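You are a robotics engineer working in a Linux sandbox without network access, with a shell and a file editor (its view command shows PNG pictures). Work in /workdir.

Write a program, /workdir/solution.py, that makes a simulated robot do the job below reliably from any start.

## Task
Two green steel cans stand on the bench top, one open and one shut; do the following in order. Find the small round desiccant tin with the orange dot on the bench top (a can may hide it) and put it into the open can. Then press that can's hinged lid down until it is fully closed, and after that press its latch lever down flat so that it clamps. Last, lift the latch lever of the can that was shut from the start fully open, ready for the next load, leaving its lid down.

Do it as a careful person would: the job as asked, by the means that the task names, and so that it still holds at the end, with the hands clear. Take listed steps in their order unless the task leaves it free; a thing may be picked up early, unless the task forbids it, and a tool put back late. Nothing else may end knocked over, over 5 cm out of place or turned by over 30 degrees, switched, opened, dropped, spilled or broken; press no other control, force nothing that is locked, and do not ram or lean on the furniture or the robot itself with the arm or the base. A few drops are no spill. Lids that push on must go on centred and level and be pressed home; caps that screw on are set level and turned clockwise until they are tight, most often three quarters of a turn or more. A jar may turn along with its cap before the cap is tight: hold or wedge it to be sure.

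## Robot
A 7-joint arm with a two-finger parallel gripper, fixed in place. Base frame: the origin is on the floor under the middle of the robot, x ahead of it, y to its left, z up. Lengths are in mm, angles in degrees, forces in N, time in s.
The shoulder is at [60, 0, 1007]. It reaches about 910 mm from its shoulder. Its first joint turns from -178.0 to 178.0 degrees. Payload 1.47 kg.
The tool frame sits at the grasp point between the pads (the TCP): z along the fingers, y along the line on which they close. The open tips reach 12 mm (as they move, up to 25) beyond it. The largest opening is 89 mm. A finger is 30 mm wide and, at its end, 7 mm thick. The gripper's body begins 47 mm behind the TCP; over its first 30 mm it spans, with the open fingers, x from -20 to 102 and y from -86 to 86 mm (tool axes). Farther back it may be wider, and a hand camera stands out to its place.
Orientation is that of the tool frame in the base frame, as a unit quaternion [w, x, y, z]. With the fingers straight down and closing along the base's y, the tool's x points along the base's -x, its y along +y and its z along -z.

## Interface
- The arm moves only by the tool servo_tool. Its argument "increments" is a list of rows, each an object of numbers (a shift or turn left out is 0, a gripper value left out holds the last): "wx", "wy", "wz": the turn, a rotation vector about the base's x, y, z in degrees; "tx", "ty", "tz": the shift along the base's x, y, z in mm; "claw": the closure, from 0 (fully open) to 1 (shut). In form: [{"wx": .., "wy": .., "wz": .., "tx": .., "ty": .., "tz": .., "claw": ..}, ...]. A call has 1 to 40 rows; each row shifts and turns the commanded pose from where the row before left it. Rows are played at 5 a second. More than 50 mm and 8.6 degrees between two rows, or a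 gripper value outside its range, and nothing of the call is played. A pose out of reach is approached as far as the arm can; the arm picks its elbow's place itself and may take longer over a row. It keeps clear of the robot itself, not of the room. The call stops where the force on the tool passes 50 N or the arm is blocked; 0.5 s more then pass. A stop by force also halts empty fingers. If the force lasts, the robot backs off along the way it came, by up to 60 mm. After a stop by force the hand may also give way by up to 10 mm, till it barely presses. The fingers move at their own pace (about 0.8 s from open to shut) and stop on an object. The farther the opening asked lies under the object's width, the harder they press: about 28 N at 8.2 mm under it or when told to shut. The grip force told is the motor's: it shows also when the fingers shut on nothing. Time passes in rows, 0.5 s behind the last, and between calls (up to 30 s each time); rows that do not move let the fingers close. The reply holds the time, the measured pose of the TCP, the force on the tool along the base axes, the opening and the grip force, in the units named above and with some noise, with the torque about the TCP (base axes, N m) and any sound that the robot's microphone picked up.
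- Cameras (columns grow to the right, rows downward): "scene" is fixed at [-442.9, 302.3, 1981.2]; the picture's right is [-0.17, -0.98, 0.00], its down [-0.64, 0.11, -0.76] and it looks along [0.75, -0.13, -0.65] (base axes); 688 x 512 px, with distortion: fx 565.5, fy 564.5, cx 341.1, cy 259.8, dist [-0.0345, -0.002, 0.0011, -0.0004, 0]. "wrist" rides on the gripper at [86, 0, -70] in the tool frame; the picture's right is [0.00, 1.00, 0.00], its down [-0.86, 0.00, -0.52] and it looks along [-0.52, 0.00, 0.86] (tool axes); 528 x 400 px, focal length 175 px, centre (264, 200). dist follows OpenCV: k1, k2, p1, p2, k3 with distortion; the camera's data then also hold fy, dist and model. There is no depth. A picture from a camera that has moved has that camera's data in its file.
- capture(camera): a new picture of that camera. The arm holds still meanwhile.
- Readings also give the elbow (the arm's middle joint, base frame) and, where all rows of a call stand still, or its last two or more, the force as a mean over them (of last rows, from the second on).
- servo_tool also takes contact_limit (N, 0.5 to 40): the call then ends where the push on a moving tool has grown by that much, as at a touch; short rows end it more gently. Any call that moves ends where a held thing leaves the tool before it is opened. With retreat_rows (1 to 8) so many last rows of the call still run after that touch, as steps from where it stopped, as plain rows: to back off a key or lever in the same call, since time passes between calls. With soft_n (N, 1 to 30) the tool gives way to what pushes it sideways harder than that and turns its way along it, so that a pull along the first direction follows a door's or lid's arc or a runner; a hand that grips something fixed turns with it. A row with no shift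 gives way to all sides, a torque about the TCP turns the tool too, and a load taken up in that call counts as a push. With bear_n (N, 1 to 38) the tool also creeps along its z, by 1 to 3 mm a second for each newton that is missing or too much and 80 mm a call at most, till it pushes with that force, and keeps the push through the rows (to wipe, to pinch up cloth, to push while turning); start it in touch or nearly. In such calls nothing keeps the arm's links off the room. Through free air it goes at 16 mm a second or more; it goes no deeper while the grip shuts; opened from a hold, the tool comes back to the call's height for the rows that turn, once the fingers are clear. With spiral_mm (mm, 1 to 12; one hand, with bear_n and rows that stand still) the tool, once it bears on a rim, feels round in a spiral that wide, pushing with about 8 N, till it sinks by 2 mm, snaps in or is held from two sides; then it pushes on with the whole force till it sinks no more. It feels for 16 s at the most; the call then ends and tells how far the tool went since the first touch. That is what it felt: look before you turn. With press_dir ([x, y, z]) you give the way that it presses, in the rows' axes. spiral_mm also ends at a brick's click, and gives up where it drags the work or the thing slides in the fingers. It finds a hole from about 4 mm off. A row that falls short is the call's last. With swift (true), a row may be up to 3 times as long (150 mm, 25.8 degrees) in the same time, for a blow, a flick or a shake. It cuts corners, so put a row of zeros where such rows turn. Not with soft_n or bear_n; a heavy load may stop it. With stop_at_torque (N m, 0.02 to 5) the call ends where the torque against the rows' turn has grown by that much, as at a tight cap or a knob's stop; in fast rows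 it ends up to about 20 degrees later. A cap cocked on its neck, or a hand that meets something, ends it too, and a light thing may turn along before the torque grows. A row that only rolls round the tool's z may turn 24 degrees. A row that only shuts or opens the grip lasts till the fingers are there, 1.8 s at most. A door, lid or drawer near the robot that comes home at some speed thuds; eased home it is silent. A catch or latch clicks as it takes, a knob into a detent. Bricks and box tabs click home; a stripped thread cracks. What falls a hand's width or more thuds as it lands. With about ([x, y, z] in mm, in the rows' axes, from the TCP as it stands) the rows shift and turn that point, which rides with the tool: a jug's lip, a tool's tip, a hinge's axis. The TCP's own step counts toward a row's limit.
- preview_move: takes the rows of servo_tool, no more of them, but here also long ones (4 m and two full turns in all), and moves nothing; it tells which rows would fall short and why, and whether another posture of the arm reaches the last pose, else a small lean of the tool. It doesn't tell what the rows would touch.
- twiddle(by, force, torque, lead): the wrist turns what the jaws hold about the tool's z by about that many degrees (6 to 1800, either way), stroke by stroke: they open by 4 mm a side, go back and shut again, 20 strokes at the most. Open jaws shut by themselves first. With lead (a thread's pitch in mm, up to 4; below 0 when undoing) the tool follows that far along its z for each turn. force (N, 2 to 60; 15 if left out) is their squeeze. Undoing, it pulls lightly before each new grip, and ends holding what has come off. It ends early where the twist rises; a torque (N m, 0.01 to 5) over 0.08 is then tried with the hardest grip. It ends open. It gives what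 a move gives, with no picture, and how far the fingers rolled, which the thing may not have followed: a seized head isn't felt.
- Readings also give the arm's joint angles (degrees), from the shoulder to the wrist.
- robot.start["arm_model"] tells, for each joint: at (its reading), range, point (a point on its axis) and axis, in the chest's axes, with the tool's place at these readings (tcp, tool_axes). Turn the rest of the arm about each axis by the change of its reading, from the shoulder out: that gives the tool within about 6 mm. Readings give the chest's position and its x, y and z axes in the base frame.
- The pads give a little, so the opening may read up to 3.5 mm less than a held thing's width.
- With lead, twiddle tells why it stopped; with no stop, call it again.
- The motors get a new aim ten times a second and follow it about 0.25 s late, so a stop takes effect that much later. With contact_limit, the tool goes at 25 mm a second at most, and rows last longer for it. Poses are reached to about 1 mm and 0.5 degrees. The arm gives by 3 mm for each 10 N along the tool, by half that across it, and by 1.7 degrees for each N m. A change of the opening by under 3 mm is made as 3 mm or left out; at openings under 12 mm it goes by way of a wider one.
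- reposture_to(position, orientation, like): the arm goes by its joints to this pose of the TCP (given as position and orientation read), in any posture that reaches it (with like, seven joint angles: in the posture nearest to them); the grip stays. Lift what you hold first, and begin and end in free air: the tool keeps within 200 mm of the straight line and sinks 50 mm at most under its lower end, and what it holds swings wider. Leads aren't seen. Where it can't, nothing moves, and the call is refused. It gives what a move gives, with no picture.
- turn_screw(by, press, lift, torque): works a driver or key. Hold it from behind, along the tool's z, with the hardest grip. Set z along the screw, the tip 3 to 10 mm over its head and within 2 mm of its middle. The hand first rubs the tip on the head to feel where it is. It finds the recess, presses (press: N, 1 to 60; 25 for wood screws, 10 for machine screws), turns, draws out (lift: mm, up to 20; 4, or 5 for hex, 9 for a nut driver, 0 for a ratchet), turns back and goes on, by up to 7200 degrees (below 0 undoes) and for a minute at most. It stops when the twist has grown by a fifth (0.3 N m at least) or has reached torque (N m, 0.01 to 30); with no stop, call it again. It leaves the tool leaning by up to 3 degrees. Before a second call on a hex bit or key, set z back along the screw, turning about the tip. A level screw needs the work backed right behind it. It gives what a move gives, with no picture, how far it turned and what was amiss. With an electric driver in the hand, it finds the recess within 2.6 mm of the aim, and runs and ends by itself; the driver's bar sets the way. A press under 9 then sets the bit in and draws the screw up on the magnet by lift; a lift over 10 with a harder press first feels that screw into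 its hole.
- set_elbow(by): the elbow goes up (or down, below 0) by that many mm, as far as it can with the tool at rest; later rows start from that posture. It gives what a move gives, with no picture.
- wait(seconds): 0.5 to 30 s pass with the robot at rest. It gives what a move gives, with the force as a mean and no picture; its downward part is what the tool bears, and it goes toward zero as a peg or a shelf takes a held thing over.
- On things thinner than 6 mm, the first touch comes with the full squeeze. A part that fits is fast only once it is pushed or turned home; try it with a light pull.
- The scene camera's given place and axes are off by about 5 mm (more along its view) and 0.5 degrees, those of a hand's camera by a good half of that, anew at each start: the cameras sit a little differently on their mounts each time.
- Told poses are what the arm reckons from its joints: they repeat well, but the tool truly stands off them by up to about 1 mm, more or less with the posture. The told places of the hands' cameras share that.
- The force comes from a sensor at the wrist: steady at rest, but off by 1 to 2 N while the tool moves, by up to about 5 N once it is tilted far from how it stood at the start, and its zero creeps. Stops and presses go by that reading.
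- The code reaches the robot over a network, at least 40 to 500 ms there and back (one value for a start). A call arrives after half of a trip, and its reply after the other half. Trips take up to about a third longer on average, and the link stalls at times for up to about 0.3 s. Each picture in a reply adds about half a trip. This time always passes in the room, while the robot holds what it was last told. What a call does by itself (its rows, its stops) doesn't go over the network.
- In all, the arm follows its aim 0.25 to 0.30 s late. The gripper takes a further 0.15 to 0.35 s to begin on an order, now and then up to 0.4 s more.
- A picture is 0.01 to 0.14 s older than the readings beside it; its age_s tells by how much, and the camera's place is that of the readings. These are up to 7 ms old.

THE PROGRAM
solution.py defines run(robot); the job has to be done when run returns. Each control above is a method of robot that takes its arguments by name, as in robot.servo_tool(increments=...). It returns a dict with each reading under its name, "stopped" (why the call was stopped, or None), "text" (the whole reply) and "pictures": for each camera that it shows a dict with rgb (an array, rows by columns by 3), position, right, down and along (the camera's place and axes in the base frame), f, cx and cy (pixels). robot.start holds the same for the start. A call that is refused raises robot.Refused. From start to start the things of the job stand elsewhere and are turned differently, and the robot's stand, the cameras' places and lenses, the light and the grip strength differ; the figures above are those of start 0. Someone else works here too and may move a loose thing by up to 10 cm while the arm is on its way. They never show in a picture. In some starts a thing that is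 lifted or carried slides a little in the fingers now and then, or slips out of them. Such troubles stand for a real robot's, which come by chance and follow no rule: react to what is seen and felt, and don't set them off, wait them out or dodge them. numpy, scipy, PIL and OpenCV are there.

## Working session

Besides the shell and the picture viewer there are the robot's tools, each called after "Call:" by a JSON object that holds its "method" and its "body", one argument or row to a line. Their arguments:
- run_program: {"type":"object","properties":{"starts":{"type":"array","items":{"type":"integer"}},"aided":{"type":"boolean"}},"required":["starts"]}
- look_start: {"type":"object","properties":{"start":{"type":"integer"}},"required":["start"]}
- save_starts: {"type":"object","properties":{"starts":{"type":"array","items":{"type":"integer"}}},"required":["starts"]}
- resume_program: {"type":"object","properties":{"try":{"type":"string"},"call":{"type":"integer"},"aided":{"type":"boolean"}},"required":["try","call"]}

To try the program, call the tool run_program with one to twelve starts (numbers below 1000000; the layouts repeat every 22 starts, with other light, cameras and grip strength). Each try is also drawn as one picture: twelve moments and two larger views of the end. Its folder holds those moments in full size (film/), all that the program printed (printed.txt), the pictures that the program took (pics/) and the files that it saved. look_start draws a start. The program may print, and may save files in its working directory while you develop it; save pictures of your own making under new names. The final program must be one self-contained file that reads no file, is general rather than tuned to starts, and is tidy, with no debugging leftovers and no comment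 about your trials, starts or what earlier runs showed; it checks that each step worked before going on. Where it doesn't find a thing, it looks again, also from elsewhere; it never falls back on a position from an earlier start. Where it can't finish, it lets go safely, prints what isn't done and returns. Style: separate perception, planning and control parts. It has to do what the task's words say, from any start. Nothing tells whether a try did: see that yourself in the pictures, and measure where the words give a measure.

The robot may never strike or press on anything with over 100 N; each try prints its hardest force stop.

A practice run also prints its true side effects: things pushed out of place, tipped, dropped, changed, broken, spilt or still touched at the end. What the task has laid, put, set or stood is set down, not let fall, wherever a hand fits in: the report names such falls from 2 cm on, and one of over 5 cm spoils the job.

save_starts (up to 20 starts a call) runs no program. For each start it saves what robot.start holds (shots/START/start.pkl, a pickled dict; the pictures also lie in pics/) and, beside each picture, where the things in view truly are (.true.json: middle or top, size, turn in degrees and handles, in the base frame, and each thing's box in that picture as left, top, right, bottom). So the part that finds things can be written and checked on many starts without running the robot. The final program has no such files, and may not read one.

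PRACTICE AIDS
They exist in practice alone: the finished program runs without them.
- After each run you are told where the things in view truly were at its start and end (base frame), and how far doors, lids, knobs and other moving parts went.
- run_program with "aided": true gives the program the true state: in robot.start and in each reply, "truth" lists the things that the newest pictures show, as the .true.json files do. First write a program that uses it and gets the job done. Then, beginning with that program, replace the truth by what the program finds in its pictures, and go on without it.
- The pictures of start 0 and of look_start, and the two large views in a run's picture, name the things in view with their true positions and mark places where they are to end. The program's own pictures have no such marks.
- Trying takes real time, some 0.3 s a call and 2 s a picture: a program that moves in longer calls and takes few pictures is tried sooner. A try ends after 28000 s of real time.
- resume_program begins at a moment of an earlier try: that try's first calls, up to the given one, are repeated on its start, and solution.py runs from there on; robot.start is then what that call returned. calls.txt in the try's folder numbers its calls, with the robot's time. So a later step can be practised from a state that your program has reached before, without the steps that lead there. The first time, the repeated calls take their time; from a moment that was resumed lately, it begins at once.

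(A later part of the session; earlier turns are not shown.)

```bash
cd /workdir; cat src/00_head.py src/10_models.py; grep -n "\.room(\|\.route(" src/*.py dev/*.py
```

```text
"""Put the desiccant tin into the open can, shut and latch that can, then unlatch the other can.

Parts: geometry and models, perception, planning, control, and the job itself.
Lengths are in mm, angles in degrees, forces in N; positions are in the robot's base frame.
"""
from copy import deepcopy
from dataclasses import dataclass, replace
from types import SimpleNamespace

import cv2
import numpy as np
from scipy import ndimage
from scipy.spatial.transform import Rotation

UP = np.array([0.0, 0.0, 1.0])


class Failure(Exception):
    """A step could not be carried out."""


# ======================================================================================
# Geometry
# ======================================================================================

def unit(vector):
    vector = np.asarray(vector, float)
    return vector / np.linalg.norm(vector, axis=-1, keepdims=True)


def turn(axis, angle):
    """Rotation matrix for a turn about a unit axis."""
    return Rotation.from_rotvec(np.radians(angle) * np.asarray(axis, float)).as_matrix()


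def turn_between(start, end):
    """Rotation vector, in degrees, that takes one orientation to another."""
    return np.degrees(Rotation.from_matrix(end @ np.swapaxes(start, -1, -2)).as_rotvec())


def tool_axes(fingers, camera_side):
    """Tool orientation whose z runs along `fingers` and whose x leans to `camera_side`."""
    z = unit(fingers)
    x = unit(camera_side - z * np.dot(camera_side, z))
    return np.column_stack([x, np.cross(z, x), z])


def wrap(angle):
    return (angle + 180.0) % 360.0 - 180.0


@dataclass(frozen=True)
class Frame:
    """A rigid pose: an origin and three axes (the columns of `axes`)."""
    origin: np.ndarray
    axes: np.ndarray

    def point(self, local):
        return np.asarray(local, float) @ self.axes.T + self.origin

    def local(self, point):
        return (np.asarray(point, float) - self.origin) @ self.axes

    def child(self, origin, axes):
        return Frame(self.point(origin), self.axes @ axes)

    def shifted(self, shift):
        return Frame(self.origin + shift, self.axes)

    def box(self, low, high):
        low, high = np.asarray(low, float), np.asarray(high, float)
        return Box(self.point((low + high) / 2), self.axes, (high - low) / 2)


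@dataclass(frozen=True)
class Box:
    centre: np.ndarray
    axes: np.ndarray
    half: np.ndarray


BASE = Frame(np.zeros(3), np.eye(3))


def reading_pose(reading):
    """The tool's pose in one of the robot's replies."""
    w, x, y, z = reading["orientation"]
    return Frame(np.array(reading["position"], float), Rotation.from_quat([x, y, z, w]).as_matrix())


def camera_pose(picture):
    """A camera's pose as told with its picture: x to the right, y down, z along the view."""
    return Frame(np.array(picture["position"], float),
                 np.column_stack([unit(picture[key]) for key in ("right", "down", "along")]))


# ======================================================================================
# Models of the things, the workplace and the robot
# ======================================================================================

BENCH_TOP = 880.0
TIN_RADIUS, TIN_HEIGHT = 26.0, 14.0
LOAD, SPARE = 0, 1  # the can that takes the tin, and the can that stands shut


@dataclass(frozen=True)
class Can:
    """A steel can. Its own x runs from the hinge to the latch, its z up from the bench top."""
    x: float
    y: float
    yaw: float
    lid: float = 0.0
    lever: float = 0.0

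    HALF_LENGTH, HALF_WIDTH, HEIGHT, WALL = 147.5, 77.6, 183.0, 2.6
    LID_OPEN, LEVER_OPEN = 103.0, 70.0
    LID_LENGTH, LID_HALF_WIDTH, LID_TOP, LID_SKIRT = 302.0, 81.0, 7.0, -9.0
    HANDLE_HEIGHT, HANDLE_RADIUS = 24.0, 5.0
    LEVER_HALF_WIDTH, LEVER_FACE, LEVER_BEND, LIP_LENGTH = 28.5, 6.5, -65.5, 20.0

    @property
    def frame(self):
        return Frame(np.array([self.x, self.y, BENCH_TOP]), turn(UP, self.yaw))

    @property
    def lid_frame(self):
        """At the hinge; x runs along the lid, z out of its top."""
        return self.frame.child([-150.5, 0, 181], turn([0, -1, 0], self.lid))

    @property
    def lever_frame(self):
        """At the lever's pivot; the lever hangs along -z, and x points out of its face."""
        return self.lid_frame.child([305.5, 0, 3], turn([0, -1, 0], self.lever))

    @property
    def lip_frame(self):
        """Like the lever's frame, for the lip that flares out from the lever's end."""
        return self.lever_frame.child([5.2, 0, self.LEVER_BEND], turn([0, -1, 0], 43))

    def body_boxes(self):
        """The four walls, or one block where the lid is down."""
        a, b, h, w = self.HALF_LENGTH, self.HALF_WIDTH, self.HEIGHT, self.WALL
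        if self.lid == 0:
            return [self.frame.box((-a, -b, 0), (a, b, h))]
        spans = [((-a, -b, 0), (a, w - b, h)), ((-a, b - w, 0), (a, b, h)),
                 ((-a, -b, 0), (w - a, b, h)), ((a - w, -b, 0), (a, b, h))]
        return [self.frame.box(low, high) for low, high in spans]

    def lid_boxes(self):
        b = self.LID_HALF_WIDTH
        return [self.lid_frame.box((0, -b, self.LID_SKIRT), (self.LID_LENGTH, b, self.LID_TOP)),
                self.lid_frame.box((80, -self.HANDLE_RADIUS, 0),
                                   (221, self.HANDLE_RADIUS, self.HANDLE_HEIGHT + self.HANDLE_RADIUS))]

    def lever_boxes(self):
        b = self.LEVER_HALF_WIDTH
        return [self.lever_frame.box((-4, -b, self.LEVER_BEND), (self.LEVER_FACE, b, 4)),
                self.lip_frame.box((-1.3, -b, -self.LIP_LENGTH), (1.3, b, 0))]

    def boxes(self):
        return self.body_boxes() + self.lid_boxes() + self.lever_boxes()

    def outline_boxes(self):
        """What makes the can's outline in a picture: the body as a block, the lid, its skirts, the lever."""
        b, lid = self.LID_HALF_WIDTH, self.lid_frame
        return replace(self, lid=0).body_boxes() + [
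            lid.box((0, -b, self.LID_TOP - 4), (self.LID_LENGTH, b, self.LID_TOP)),
            lid.box((0, -b, self.LID_SKIRT), (self.LID_LENGTH, 2 - b, self.LID_TOP)),
            lid.box((0, b - 2, self.LID_SKIRT), (self.LID_LENGTH, b, self.LID_TOP)),
            self.lever_frame.box((4, -self.LEVER_HALF_WIDTH, self.LEVER_BEND),
                                 (self.LEVER_FACE, self.LEVER_HALF_WIDTH, 1)),
            self.lever_boxes()[1]]

    def rim(self):
        """Points round the top of the body, just clear of it."""
        a, b, z = self.HALF_LENGTH, self.HALF_WIDTH, self.HEIGHT + 6
        corners = np.array([(a, b, z), (-a, b, z), (-a, -b, z), (a, -b, z)])
        return self.frame.point(np.linspace(corners, np.roll(corners, 1, 0), 5, endpoint=False).reshape(-1, 3))

    def covers(self, points, margin=0.0):
        """Whether points lie over the can's footprint, widened by `margin`."""
        limits = np.array([self.HALF_LENGTH, self.HALF_WIDTH]) + margin
        return (np.abs(self.frame.local(points)[..., :2]) < limits).all(-1)

    @property
    def place(self):
        return np.array([self.x, self.y, self.yaw])

    def moved_to(self, place):
        return replace(self, x=float(place[0]), y=float(place[1]), yaw=float(wrap(place[2])))


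class Bench:
    """The bench and its equipment. Its x runs from the front edge to the wall, its y to the left."""
    TOP, SPARE_PLACE = ((0, -900, -40), (800, 800, 0)), 320.0
    TRAYS = [((332, y - 78, 0), (588, y + 78, 28)) for y in (-345, -605, -805)]
    FIXTURES = TRAYS + [
        ((-45, -900, -260), (800, 800, -40)),      # drawers and their handles
        ((380, -435, 0), (528, -257, 335)),        # metal frame
        ((640, -350, 0), (750, -190, 25)),         # mat with samples
        ((620, -900, 0), (800, -440, 420)),        # control panel
        ((260, 190, 0), (700, 500, 125)),          # scale
        ((620, -80, 0), (800, 800, 420)),          # things along the wall
        ((800, -1500, -880), (1000, 1500, 1500)),  # wall
        ((380, -1500, -880), (800, -920, 420)),    # conveyor
    ]

    def __init__(self, spare_can):
        """The spare can stands square to the bench, with its latch to the front."""
        self.frame = spare_can.frame.child([self.SPARE_PLACE, 0, 0], turn(UP, 180))

    def has_in_place(self, spare_can):
        return np.linalg.norm(self.frame.local(spare_can.frame.origin) - [self.SPARE_PLACE, 0, 0]) < 20

    def boxes(self):
        return [self.frame.box(low, high) for low, high in [self.TOP] + self.FIXTURES]

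    def tray_tops(self):
        return self.frame.point([(x, y, high[2]) for low, high in self.TRAYS
                                 for x in np.linspace(low[0], high[0], 8)[1:-1]
                                 for y in np.linspace(low[1], high[1], 6)[1:-1]])

    def holds(self, points, inset=0.0):
        """Whether points lie over the bench top, at least `inset` from its edges."""
        local = self.frame.local(points)[..., :2]
        return ((local > np.add(self.TOP[0][:2], inset)) & (local < np.subtract(self.TOP[1][:2], inset))).all(-1)


@dataclass
class Scene:
    """What is known of the workplace: the can to load, the can that stood shut, and the tin."""
    bench: Bench
    load_can: Can
    spare_can: Can
    tin: np.ndarray = None

    @property
    def cans(self):
        return self.load_can, self.spare_can

    def boxes(self):
        return self.bench.boxes() + self.load_can.boxes() + self.spare_can.boxes()


class ArmModel:
    """Kinematics of the arm and a cover of spheres for it, for whole batches of postures."""
    # (link, end, end, radius), with all joints at zero and measured from the shoulder
    CAPSULES = [
        (0, (0, 0, -130), (0, 0, 0), 52), (0, (0, 0, 0), (0, 40, 0), 52),
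        (1, (0, 70, 0), (0, 70, 115), 52), (1, (0, 35, 120), (0, 0, 125), 52),
        (2, (0, 0, 185), (0, 0, 240), 50), (2, (40, 25, 285), (52, -15, 293), 52),
        (3, (52, -65, 293), (-20, -65, 378), 50), (3, (-25, -25, 380), (-25, 8, 380), 50),
        (3, (-25, 0, 425), (-25, 0, 463), 46),
        (4, (-25, -5, 500), (-25, -60, 573), 42), (4, (-25, -60, 605), (-25, -55, 635), 42),
        (5, (-25, -15, 635), (-25, 22, 635), 46), (5, (-62, 5, 640), (-101, 0, 632), 47),
        (5, (-70, 0, 675), (-101, 0, 675), 44)]
    # (centre, radius) in the tool frame: flange, gripper body, side box, camera stalk and camera
    HAND = ([((0, 0, -168), 42), ((0, -44, -160), 13), ((0, 14, -135), 39), ((0, -14, -135), 39),
             ((2, 20, -103), 35), ((2, -20, -103), 35), ((5, 28, -72), 28), ((5, -28, -72), 28),
             ((5, 0, -72), 28), ((-45, 0, -84), 21), ((-45, 0, -106), 21),
             ((50, 0, -108), 11), ((68, 0, -96), 11), ((92, 0, -80), 21)])
    STAND = [((-140, -140, 0), (175, 215, 742)), ((-132, 138, 742), (-68, 202, 1500)),
             ((-165, 50, 1470), (-30, 285, 1610))]
    OPEN, PAD_HALF_WIDTH, PAD_THICKNESS = 89.0, 16.0, 7.0

    def __init__(self, start):
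        model = start["arm_model"]
        chest = Frame(np.array(start["chest position"]), np.array(start["chest axes"]).T)
        points, axes = np.array(model["point"], float), unit(model["axis"])
        tcp, tool = np.array(model["tcp"], float), np.array(model["tool_axes"], float)
        for i, angle in enumerate(model["at"]):
            back, pivot = turn(axes[i], -angle), points[i].copy()
            points[i:], axes[i:] = (points[i:] - pivot) @ back.T + pivot, axes[i:] @ back.T
            tcp, tool = (tcp - pivot) @ back.T + pivot, tool @ back.T
        self.points, self.axes = chest.point(points), axes @ chest.axes.T
        self.tool = chest.child(tcp, Rotation.from_matrix(tool.T).as_matrix())
        self.low, self.high = np.array(model["range"], float).T
        self.cross = np.cross(np.eye(3), self.axes[:, None])
        self.shoulder = self.points[1]
        hand, camera = reading_pose(start), camera_pose(start["pictures"]["wrist"])
        self.camera = Frame(hand.local(camera.origin), hand.axes.T @ camera.axes)
        cover = []
        for link, a, b, radius in self.CAPSULES:
            count = int(np.linalg.norm(np.subtract(b, a)) // 45) + 2
            cover += [(link, centre, radius) for centre in np.linspace(a, b, count) + self.shoulder]
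        self.arm_spheres = len(cover)
        cover += [(6, self.tool.point(centre), radius) for centre, radius in self.HAND]
        self.link = np.array([c[0] for c in cover] + [6] * len(self.finger_spheres(0)))
        self.centres = np.array([c[1] for c in cover])
        self.radii = np.array([c[2] for c in cover] + [r for _, r in self.finger_spheres(0)], float)
        self.is_pad = np.arange(len(self.link)) >= len(self.link) - 14

    @staticmethod
    def tip_reach(opening):
        """How far the finger tips stand beyond the TCP."""
        return np.sqrt(55.0 ** 2 - (opening / 2 - 9) ** 2) - 30.0

    @classmethod
    def finger_spheres(cls, opening):
        """Spheres on the finger linkage; the last fourteen cover the pads."""
        y, tip = opening / 2, cls.tip_reach(opening)
        swing = np.arcsin((y - 9) / 55) + np.radians(20)
        linkage = [((0, 35 + 46 * np.sin(swing), 46 * np.cos(swing) - 91), 9), ((0, y + 24, tip - 60), 14),
                   ((0, y + 12, tip - 42), 15)]
        pads = [((x, y + 3.5, tip - back), 5) for back in (5, 26) for x in (-11, 0, 11)]
        pads.append(((0, y + 7, tip - 24), 8))
        return [((x, side * y, z), r) for part in (linkage, pads) for side in (1, -1) for (x, y, z), r in part]

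    @classmethod
    def hand_outline(cls, opening):
        """Corner pairs, in the tool frame, of boxes round the gripper's body and fingers."""
        y, tip = opening / 2, cls.tip_reach(opening)
        finger = [((-17, y - 2, tip - 40), (17, y + 10, tip + 2)), ((-19, y - 6, tip - 64), (19, y + 30, tip - 30)),
                  ((-19, 5, -70), (19, y + 48, tip - 52))]
        mirrored = [((low[0], -high[1], low[2]), (high[0], -low[1], high[2])) for low, high in finger]
        return [((-22, -54, -110), (36, 54, -47))] + finger + mirrored

    def links(self, postures):
        """Rotation and shift of each link from its zero place: (n, 7, 3, 3) and (n, 7, 3)."""
        angles = np.radians(np.atleast_2d(postures))[..., None, None]
        own = np.eye(3) + np.sin(angles) * self.cross + (1 - np.cos(angles)) * (self.cross @ self.cross)
        shifts = self.points - np.einsum("nkij,kj->nki", own, self.points)
        for k in range(1, 7):
            shifts[:, k] = shifts[:, k - 1] + np.einsum("nij,nj->ni", own[:, k - 1], shifts[:, k])
            own[:, k] = own[:, k - 1] @ own[:, k]
        return own, shifts

    def tool_poses(self, postures):
        turns, shifts = self.links(postures)
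        return turns[:, 6] @ self.tool.origin + shifts[:, 6], turns[:, 6] @ self.tool.axes

    def tool_frame(self, posture):
        positions, axes = self.tool_poses(posture)
        return Frame(positions[0], axes[0])

    def elbows(self, postures):
        turns, shifts = self.links(postures)
        return turns[:, 2] @ self.points[3] + shifts[:, 2]

    def spheres(self, postures, opening):
        turns, shifts = self.links(postures)
        fingers = self.tool.point([centre for centre, _ in self.finger_spheres(opening)])
        centres = np.vstack([self.centres, fingers])
        return np.einsum("nsij,sj->nsi", turns[:, self.link], centres) + shifts[:, self.link]

    def solve(self, postures, positions, axes, steps):
        """Least-motion steps towards tool poses. Returns the postures and which of them got there."""
        postures = np.array(postures, float)
        for step in range(steps + 1):
            turns, shifts = self.links(postures)
            tcp = turns[:, 6] @ self.tool.origin + shifts[:, 6]
            error = np.hstack([(positions - tcp) / 200,
                               np.radians(turn_between(turns[:, 6] @ self.tool.axes, axes))])
            if step == steps:
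                return postures, np.linalg.norm(error, axis=1) < 0.004
            spin = np.einsum("nkij,kj->nki", turns, self.axes)
            lever = tcp[:, None] - np.einsum("nkij,kj->nki", turns, self.points) - shifts
            jacobian = np.concatenate([np.cross(spin, lever) / 200, spin], axis=2)
            normal = np.swapaxes(jacobian, 1, 2) @ jacobian + 1e-3 * np.eye(6)
            change = np.degrees(jacobian @ np.linalg.solve(normal, error[..., None]))[..., 0]
            change /= np.maximum(1, np.abs(change).max(axis=1, keepdims=True) / 25)
            postures = np.clip(postures + change, self.low, self.high)


src/30_plan.py:102:            here = self.room(moved, waypoint.obstacles, waypoint.opening)
src/30_plan.py:175:        end_room = self.room(ends, obstacles, opening) - 2
src/30_plan.py:180:            fine = self.room(postures, obstacles, opening) >= needed
src/40_ctrl.py:78:        if regrip and self.planner.room(self.posture, obstacles, opening)[0] > 10:
src/40_ctrl.py:82:            route = self.planner.route(self.posture, goal, obstacles, self.opening, allowed)
dev/e5.py:5:    print('room',pl.room(arm.posture,Obstacles(rest+can.boxes()),89))
dev/exp_repost.py:17:            r=pl.room(path,top,89)
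```

```bash
cd /workdir; cat src/40_ctrl.py src/50_job.py
```

```text
# ======================================================================================
# Control
# ======================================================================================

class Arm:
    """Drives the robot. Keeps its latest reply, the pose it was told to take and the way it came there."""

    def __init__(self, robot, planner):
        self.robot, self.planner, self.model = robot, planner, planner.model
        self.reading = robot.start
        self.aim, self.trail, self.clicks = self.pose, [], 0

    @property
    def pose(self):
        return reading_pose(self.reading)

    @property
    def posture(self):
        return np.array(self.reading["joint angles"], float)

    @property
    def opening(self):
        return float(self.reading["opening"])

    def holds(self, width):
        return self.reading["grasp_force"] > 4 and -5 < self.opening - width < 3

    def _call(self, control, aim, **arguments):
        """Use one of the robot's controls. False if it was stopped or fell short of `aim`."""
        try:
            self.reading = getattr(self.robot, control)(**arguments)
        except self.robot.Refused:
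            return False
        self.clicks += any("heard" in line and "click" in line for line in self.reading["text"].splitlines())
        arrived = not self.reading["stopped"] and np.linalg.norm(self.pose.origin - aim.origin) < 8
        self.aim = aim if arrived else self.pose
        return arrived

    def move(self, poses, speed=100.0, **options):
        """Go through tool poses on straight lines, at `speed` mm/s. False if the move ended early."""
        rows, aims = [], [self.aim]
        for pose in poses:
            at = aims[-1]
            shift, spin = pose.origin - at.origin, turn_between(at.axes, pose.axes)
            count = int(max(np.linalg.norm(shift) / (speed / 5), np.linalg.norm(spin) / 5)) + 1
            rows += [dict(zip(("tx", "ty", "tz", "wx", "wy", "wz"), (np.r_[shift, spin] / count).tolist()))] * count
            aims += [Frame(at.origin + shift * k / count, turn(spin, k / count) @ at.axes) for k in range(1, count + 1)]
        for first in range(0, len(rows), 40):
            way = aims[first:first + 41]
            arrived = self._call("servo_tool", way[-1], increments=rows[first:first + 40], **options)
            gaps = [np.linalg.norm(pose.origin - self.pose.origin) for pose in way]
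            self.trail += way[:-1] if arrived else way[:max(int(np.argmin(gaps)), 1)]
            if not arrived:
                return False
        return True

    def back_out(self):
        """Go back the way the tool came since it was last in free air."""
        way, self.trail = self.trail[::-1], []
        self.move(way)
        self.trail = []

    def grip(self, opening):
        self._call("servo_tool", self.aim, increments=[{"claw": float(np.clip(1 - opening / self.model.OPEN, 0, 1))}])

    def unload(self):
        """Sink by small steps until what the hand had lifted a little comes to rest."""
        load = self.reading["ft_force"][2]
        for _ in range(12):
            self.move([self.aim.shifted(-UP * 0.8)])
            if self.reading["ft_force"][2] > load + 1.1:
                return

    def travel(self, goal, obstacles, opening=None, allowed=None):
        """Bring the arm to a posture through free air, and the fingers to an opening. False if there is no way."""
        self.trail = []
        regrip = opening is not None and abs(opening - self.opening) > 3
        if regrip and self.planner.room(self.posture, obstacles, opening)[0] > 10:
            self.grip(opening)
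            regrip = False
        for _ in range(3):
            route = self.planner.route(self.posture, goal, obstacles, self.opening, allowed)
            if route is None:
                return False
            legs = [leg for a, b in zip([self.posture] + route, route) for leg in self.planner.legs(a, b)]
            if all(self._go_by_joints(leg) for leg in legs) or self._stands_at(self.model.tool_frame(goal)):
                if regrip:
                    self.grip(opening)
                return True
        return False

    def _stands_at(self, pose):
        shift, spin = pose.origin - self.pose.origin, turn_between(self.pose.axes, pose.axes)
        return np.linalg.norm(shift) < 8 and np.linalg.norm(spin) < 3

    def _go_by_joints(self, posture):
        """One straight joint move, halved where it is refused. False if it ended in another posture."""
        pose = self.model.tool_frame(posture)
        x, y, z, w = Rotation.from_matrix(pose.axes).as_quat().tolist()
        before = self.reading
        arrived = self._call("reposture_to", pose, position=pose.origin.tolist(), orientation=[w, x, y, z],
                             like=posture.tolist())
        if self.reading is before:
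            middle = (self.posture + posture) / 2
            return np.abs(posture - middle).max() > 5 and self._go_by_joints(middle) and self._go_by_joints(posture)
        if self.reading["stopped"]:
            raise Failure("the arm was stopped on its way: " + self.reading["stopped"])
        return arrived and np.abs(self.posture - posture).max() < 15

    def picture(self, camera):
        return self.robot.capture(camera=camera)["pictures"][camera]


# ======================================================================================
# The job
# ======================================================================================

class Job:
    """The steps of the job. Each checks its own outcome, and raises Failure where that is wrong."""
    CAMERAS = ("wrist", "scene")

    def __init__(self, robot):
        self.model = ArmModel(robot.start)
        self.planner, self.observer = Planner(self.model), Observer(self.model)
        self.arm = Arm(robot, self.planner)
        self.views = [self.observer.view(name, robot.start["pictures"][name], self.arm.posture, self.arm.opening)
                      for name in self.CAMERAS]
        self.pick, self.decoys = None, []

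    @property
    def scene(self):
        return self.observer.scene

    @property
    def holding_tin(self):
        return self.arm.holds(2 * TIN_RADIUS)

    def carry_out(self):
        steps = [("finding the two cans", self.find_cans, 6),
                 ("making sure that a can is open", self.open_load_can, 6),
                 ("putting the tin into the open can", self.load_tin, 16),
                 ("closing that can's lid", self.close_lid, 6),
                 ("clamping its latch", self.clamp_latch, 6),
                 ("lifting the other can's latch lever", lambda: self.lift_lever(SPARE), 6)]
        for number, (name, step, tries) in enumerate(steps):
            if not self.attempt(name, step, tries):
                self.attempt("letting go", self.let_go, 2)
                print("Not done:", "; ".join(name for name, _, _ in steps[number:]))
                return
        print("The job is done.")

    def attempt(self, name, step, tries):
        for _ in range(tries):
            try:
                step()
                return True
            except Failure as failure:
                print(f"While {name}: {failure}")
                self.arm.back_out()
        return False

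    # ---------------------------------------------------------------------------- looking and going

    def take_pictures(self):
        self.views = [self.observer.view(name, self.arm.picture(name), self.arm.posture, self.arm.opening)
                      for name in self.CAMERAS]

    def inspect(self):
        """Take new pictures and bring the places of the cans up to date. True if one had been moved."""
        self.take_pictures()
        return self.observer.follow_cans(self.views)

    def go_to(self, strokes, boxes, tried=()):
        """Go to the beginning of the best way to make one of the strokes, and return its plan.

        Ways that resemble more than one of the plans in `tried` come last.
        """
        def over_bench(postures):
            return self.scene.bench.holds(self.model.tool_poses(postures)[0], 30)

        plans, choices = self.planner.plans(self.arm.posture, *strokes), []
        for plan in sorted(plans, key=lambda plan: sum(map(plan.resembles, tried)) > 1):
            if len(choices) < 4 and not any(map(plan.resembles, choices)):
                choices.append(plan)
        for rule in (over_bench, None) if self.holding_tin else (None,):
            for plan in choices:
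                if self.arm.travel(plan.posture, Obstacles(boxes), plan.stroke.OPENING, rule):
                    return plan
        raise Failure("no way was found for the arm")

    def look(self, points, target, distance, more=(), **ranges):
        """Bring the hand's camera to see some points, keeping clear of the boxes in `more` as well."""
        screens = self.scene.boxes()
        boxes = screens + list(more)
        self.go_to([Look(self.model, boxes, screens, points, target, distance, **ranges)], boxes)

    def survey(self, can, more=(), extra=np.zeros((0, 3))):
        """Look down on a can from nearby."""
        self.look(np.vstack([can.rim(), extra]), can.rim().mean(0), (230, 400), more)

    def approach(self, make_strokes, check=None, more=()):
        """Go to the beginning of a stroke, look again from there, and return a plan that fits what is seen."""
        tried = []
        for _ in range(5):
            strokes = make_strokes()
            plan = self.go_to(strokes, self.scene.boxes() + list(more), tried)
            tried.append(plan)
            moved = self.inspect()
            if check:
                check()
            stroke = make_strokes()[strokes.index(plan.stroke)]
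            plan = None if moved else self.planner.adjust(self.arm.posture, stroke, plan.variant)
            if plan:
                self.follow(plan.poses["hover"], "the arm could not get into place")
                self.arm.trail = []
                return plan
        raise Failure("no stroke fitted what was seen from nearby")

    def follow(self, poses, trouble, **options):
        if not self.arm.move(poses, **options):
            raise Failure(trouble)

    # ---------------------------------------------------------------------------- the steps

    def find_cans(self):
        """Read the cans from the first pictures, and then again after a closer look at each."""
        views = list(self.views)
        possible = self.observer.find_cans(views)
        for index in (LOAD, SPARE):
            boxes = [box for can in possible for box in can.boxes()]
            if self.observer.tracker:
                self.survey(self.scene.cans[index], boxes, self.scene.cans[1 - index].rim()[::3])
            else:
                boxes.append(BASE.box((220, -1000, 0), (1200, 1000, BENCH_TOP + 300)))
                target = np.array([450, self.planner.random.uniform(-300, 500), BENCH_TOP + Can.HEIGHT])
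                self.go_to([Look(self.model, boxes, [], target[None], target, (450, 650))], boxes)
            self.take_pictures()
            views += self.views
            possible = self.observer.find_cans(views)
        if not self.observer.tracker:
            raise Failure("two cans were not seen")
        self.observer.follow_cans(self.views)
        if not self.scene.load_can.lid:
            self.observer.find_latch_end(views, LOAD)

    def open_load_can(self):
        """Where both cans stand shut, the one that is not in the spare can's place has to be opened first."""
        if self.scene.load_can.lever < Can.LEVER_OPEN:
            try:
                self.lift_lever(LOAD)
            except Failure:
                if not self.scene.load_can.lever:
                    self.observer.turn_round(LOAD)
                raise
        if not self.scene.load_can.lid:
            self.raise_lid()

    def raise_lid(self):
        plan = self.pinch(lambda: [RaiseLid(self.scene)], "lid's handle")
        raised = self.arm.move(plan.poses["swing"], 25, contact_limit=15)
        held = self.arm.holds(RaiseLid.WIDTH)
        if raised:
            self.arm.unload()
        elif held:
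            self.arm.back_out()
        self.release(plan)
        if not (raised and held):
            raise Failure("the lid did not swing open")
        self.observer.assume(LOAD, lid=Can.LID_OPEN)
        self.survey(self.scene.load_can)

    def load_tin(self):
        if not self.holding_tin:
            self.search_tin()
            if self.scene.load_can.covers(self.scene.tin):
                return
            self.pick_tin()
        self.place_tin()

    def search_tin(self):
        """Find the tin, looking wherever it could still be hidden."""
        self.inspect()
        spots = self.observer.hiding_places()
        centre = self.arm.pose.origin if self.observer.tin_may_be_upturned else self.scene.load_can.frame.origin
        for _ in range(10):
            if self.observer.find_tin(self.views, decoys=self.decoys):
                return
            spots = self.observer.unseen(self.views, spots)
            if not len(spots):
                break
            crowds = (np.linalg.norm(spots[:, None] - spots, axis=2) < 120).sum(1)
            likely = crowds / (1 + (np.linalg.norm((spots - centre)[:, :2], axis=1) / 300) ** 4)
            target = spots[np.argmax(likely)]
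            self.look(spots[np.linalg.norm(spots - target, axis=1) < 250], target, (250, 450))
            self.inspect()
        self.decoys = []
        raise Failure("the tin was not found")

    def pick_tin(self):
        def find_again():
            expected = self.scene.tin
            if not self.observer.find_tin(self.views[:1], expected, 160):
                self.decoys.append(expected)
                raise Failure("the tin is not where it was seen")

        plan = self.approach(lambda: [PickTin(self.scene)], find_again)
        self.follow(plan.poses["descend"], "the fingers met something over the tin", contact_limit=4)
        self.arm.grip(0)
        if not self.holding_tin:
            self.arm.grip(PickTin.OPENING)
            raise Failure("the fingers missed the tin")
        self.pick, self.observer.tin_may_be_upturned = plan, True
        self.follow(plan.poses["lift"], "the tin could not be lifted", speed=60)

    def place_tin(self):
        def still_held():
            if not self.holding_tin:
                raise Failure("the tin slipped out of the fingers")

        tin_axis = UP @ self.pick.poses["descend"][-1].axes
        plan = self.approach(lambda: [PlaceTin(self.scene, tin_axis)], still_held)
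        down = self.arm.move(plan.poses["descend"], contact_limit=6)
        still_held()
        if not down:
            raise Failure("the hand met the can")
        seat = plan.poses["seat"][0]
        self.arm.move([seat.shifted(seat.axes[:, 2] * 22)], 15, contact_limit=4)
        self.arm.grip(PlaceTin.RELEASE)
        self.arm.back_out()
        self.inspect()
        seen = self.observer.find_tin(self.views[:1], seat.origin, 100)
        if not (seen and self.scene.load_can.covers(self.scene.tin)):
            raise Failure("the tin is not seen in the can")

    def close_lid(self):
        """Until the fingers have felt the lid in its shut place, the arm also keeps clear of its open place."""
        opened = replace(self.scene.load_can, lid=Can.LID_OPEN)
        standing = opened.lid_boxes() + opened.lever_boxes()
        if self.scene.load_can.lid:
            self.lower_lid()
        self.survey(self.scene.load_can, standing)
        self.inspect()
        plan = self.approach(lambda: [PressLid(self.scene, standing)], more=standing)
        touch = plan.poses["touch"][0]
        self.follow(plan.poses["near"], "the fingers met something over the lid", contact_limit=6)
        self.arm.move([touch.shifted(-UP * 14)], 15, contact_limit=14)
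        height = self.arm.pose.origin[2] - touch.origin[2]
        self.arm.back_out()
        if height < -8:
            self.observer.assume(LOAD, lid=Can.LID_OPEN)
            raise Failure("the lid still stands open")
        if height > 2.5:
            self.free_lever(np.degrees(height / PressLid.RADIUS))
            raise Failure(f"the lid stood {height:.0f} mm over its shut place")

    def free_lever(self, ajar):
        """Make room for the open lever, if it is so near the other can that it may be what keeps the lid ajar."""
        if np.linalg.norm(DrawBack.clear_place(self.scene).place - self.scene.load_can.place) > 3:
            plan = self.pinch(lambda: [DrawBack(self.scene, ajar)], "lid's handle")
            self.arm.move(plan.poses["swing"], 15, contact_limit=20)
            self.release(plan)
            self.observer.assume_place(LOAD, plan.stroke.stages[-1])

    def lower_lid(self):
        plan = self.approach(lambda: [LowerLid(self.scene)])
        self.follow(plan.poses["insert"], "the fingers met the lid's edge", contact_limit=5)
        self.arm.grip(LowerLid.NARROW)
        self.follow(plan.poses["lower"], "the lid did not come down", speed=70)
        self.follow(plan.poses["withdraw"], "the finger stuck under the lid", speed=20)
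        self.arm.move(plan.poses["leave"])
        self.arm.trail = []
        self.observer.assume(LOAD, lid=0.0)

    def clamp_latch(self):
        plan = self.approach(lambda: [PressLever(self.scene), PressLeverFromSide(self.scene)])
        clicks, home = self.arm.clicks, plan.poses["home"][0]
        outward = self.scene.load_can.frame.axes[:, 0]
        if self.arm.move(plan.poses["push"], 40, contact_limit=6):
            self.arm.move([home.shifted(-outward * 7)], 8, contact_limit=4)
        gap = (self.arm.pose.origin - home.origin) @ outward
        if not (abs(gap) < 4 or self.arm.clicks > clicks):
            raise Failure(f"the lever stands {gap:.0f} mm off the can")
        self.observer.assume(LOAD, lever=0.0)
        self.arm.move(plan.poses["leave"], 50)
        self.arm.trail = []

    def lift_lever(self, index):
        """The picture has the last word; it is given more leeway where the hand felt the lever all the way."""
        swung = self.attempt("swinging the lever", lambda: self.swing_lever(index), 1)
        angle = self.see_lever(index)
        lifted = angle > Can.LEVER_OPEN - (11 if swung else 1)
        self.observer.assume(index, lever=Can.LEVER_OPEN if lifted else angle)
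        if not lifted:
            raise Failure(f"the lever is seen only {angle:.0f} degrees open")

    def swing_lever(self, index):
        self.survey(self.scene.cans[index])
        self.inspect()
        plan = self.pinch(lambda: [LiftLever(self.scene, index), LiftLeverFromSide(self.scene, index)], "lever")
        swung = self.arm.move(plan.poses["swing"], 25, contact_limit=15)
        held = self.arm.holds(plan.stroke.WIDTH)
        if held:
            self.arm.unload()
        self.release(plan)
        self.observer.assume(index, lever=Can.LEVER_OPEN)
        if not (swung and held):
            raise Failure("the lever did not follow all the way")

    def see_lever(self, index):
        """Look at a shut can's lever from aslant, and measure how far it stands open."""
        can = self.scene.cans[index]
        swept = [replace(can, lever=angle) for angle in (0, 35, Can.LEVER_OPEN)]
        points = np.vstack([c.lip_frame.point([(4, y, -Can.LIP_LENGTH) for y in (-28, 28)]) for c in swept])
        boxes = self.scene.boxes() + [box for c in swept for box in c.lever_boxes()]
        screens = self.scene.cans[1 - index].boxes() + can.body_boxes() + can.lid_boxes()
        self.go_to([Look(self.model, boxes, screens, points, points.mean(0), (160, 300), (30, 65),
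                         (can.yaw + side - 25, can.yaw + side + 25)) for side in (-80, 80)], boxes)
        self.inspect()
        return self.observer.lever_angle(self.views[0], index)

    def pinch(self, make_strokes, part):
        """Take hold of a hinged part, and return the plan for swinging it."""
        plan = self.approach(make_strokes)
        self.follow(plan.poses["approach"], f"the fingers met something at the {part}", contact_limit=5)
        self.arm.grip(0)
        if not self.arm.holds(plan.stroke.WIDTH):
            self.arm.grip(plan.stroke.OPENING)
            raise Failure(f"the fingers missed the {part}")
        self.arm.trail = []
        return plan

    def release(self, plan):
        self.arm.grip(plan.stroke.OPENING)
        self.arm.move([self.arm.aim.shifted(-self.arm.aim.axes[:, 2] * Swing.LEAVE)], 50)
        self.arm.trail = []

    def let_go(self):
        """Set the tin down where it was taken from, if it is still in the hand."""
        if self.holding_tin:
            if not self.arm.travel(self.pick.posture, Obstacles(self.scene.boxes())):
                raise Failure("no way was found for the arm")
            self.arm.move(self.pick.poses["descend"], contact_limit=4)
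            self.arm.grip(PickTin.OPENING)
            self.arm.back_out()


def run(robot):
    Job(robot).carry_out()
```

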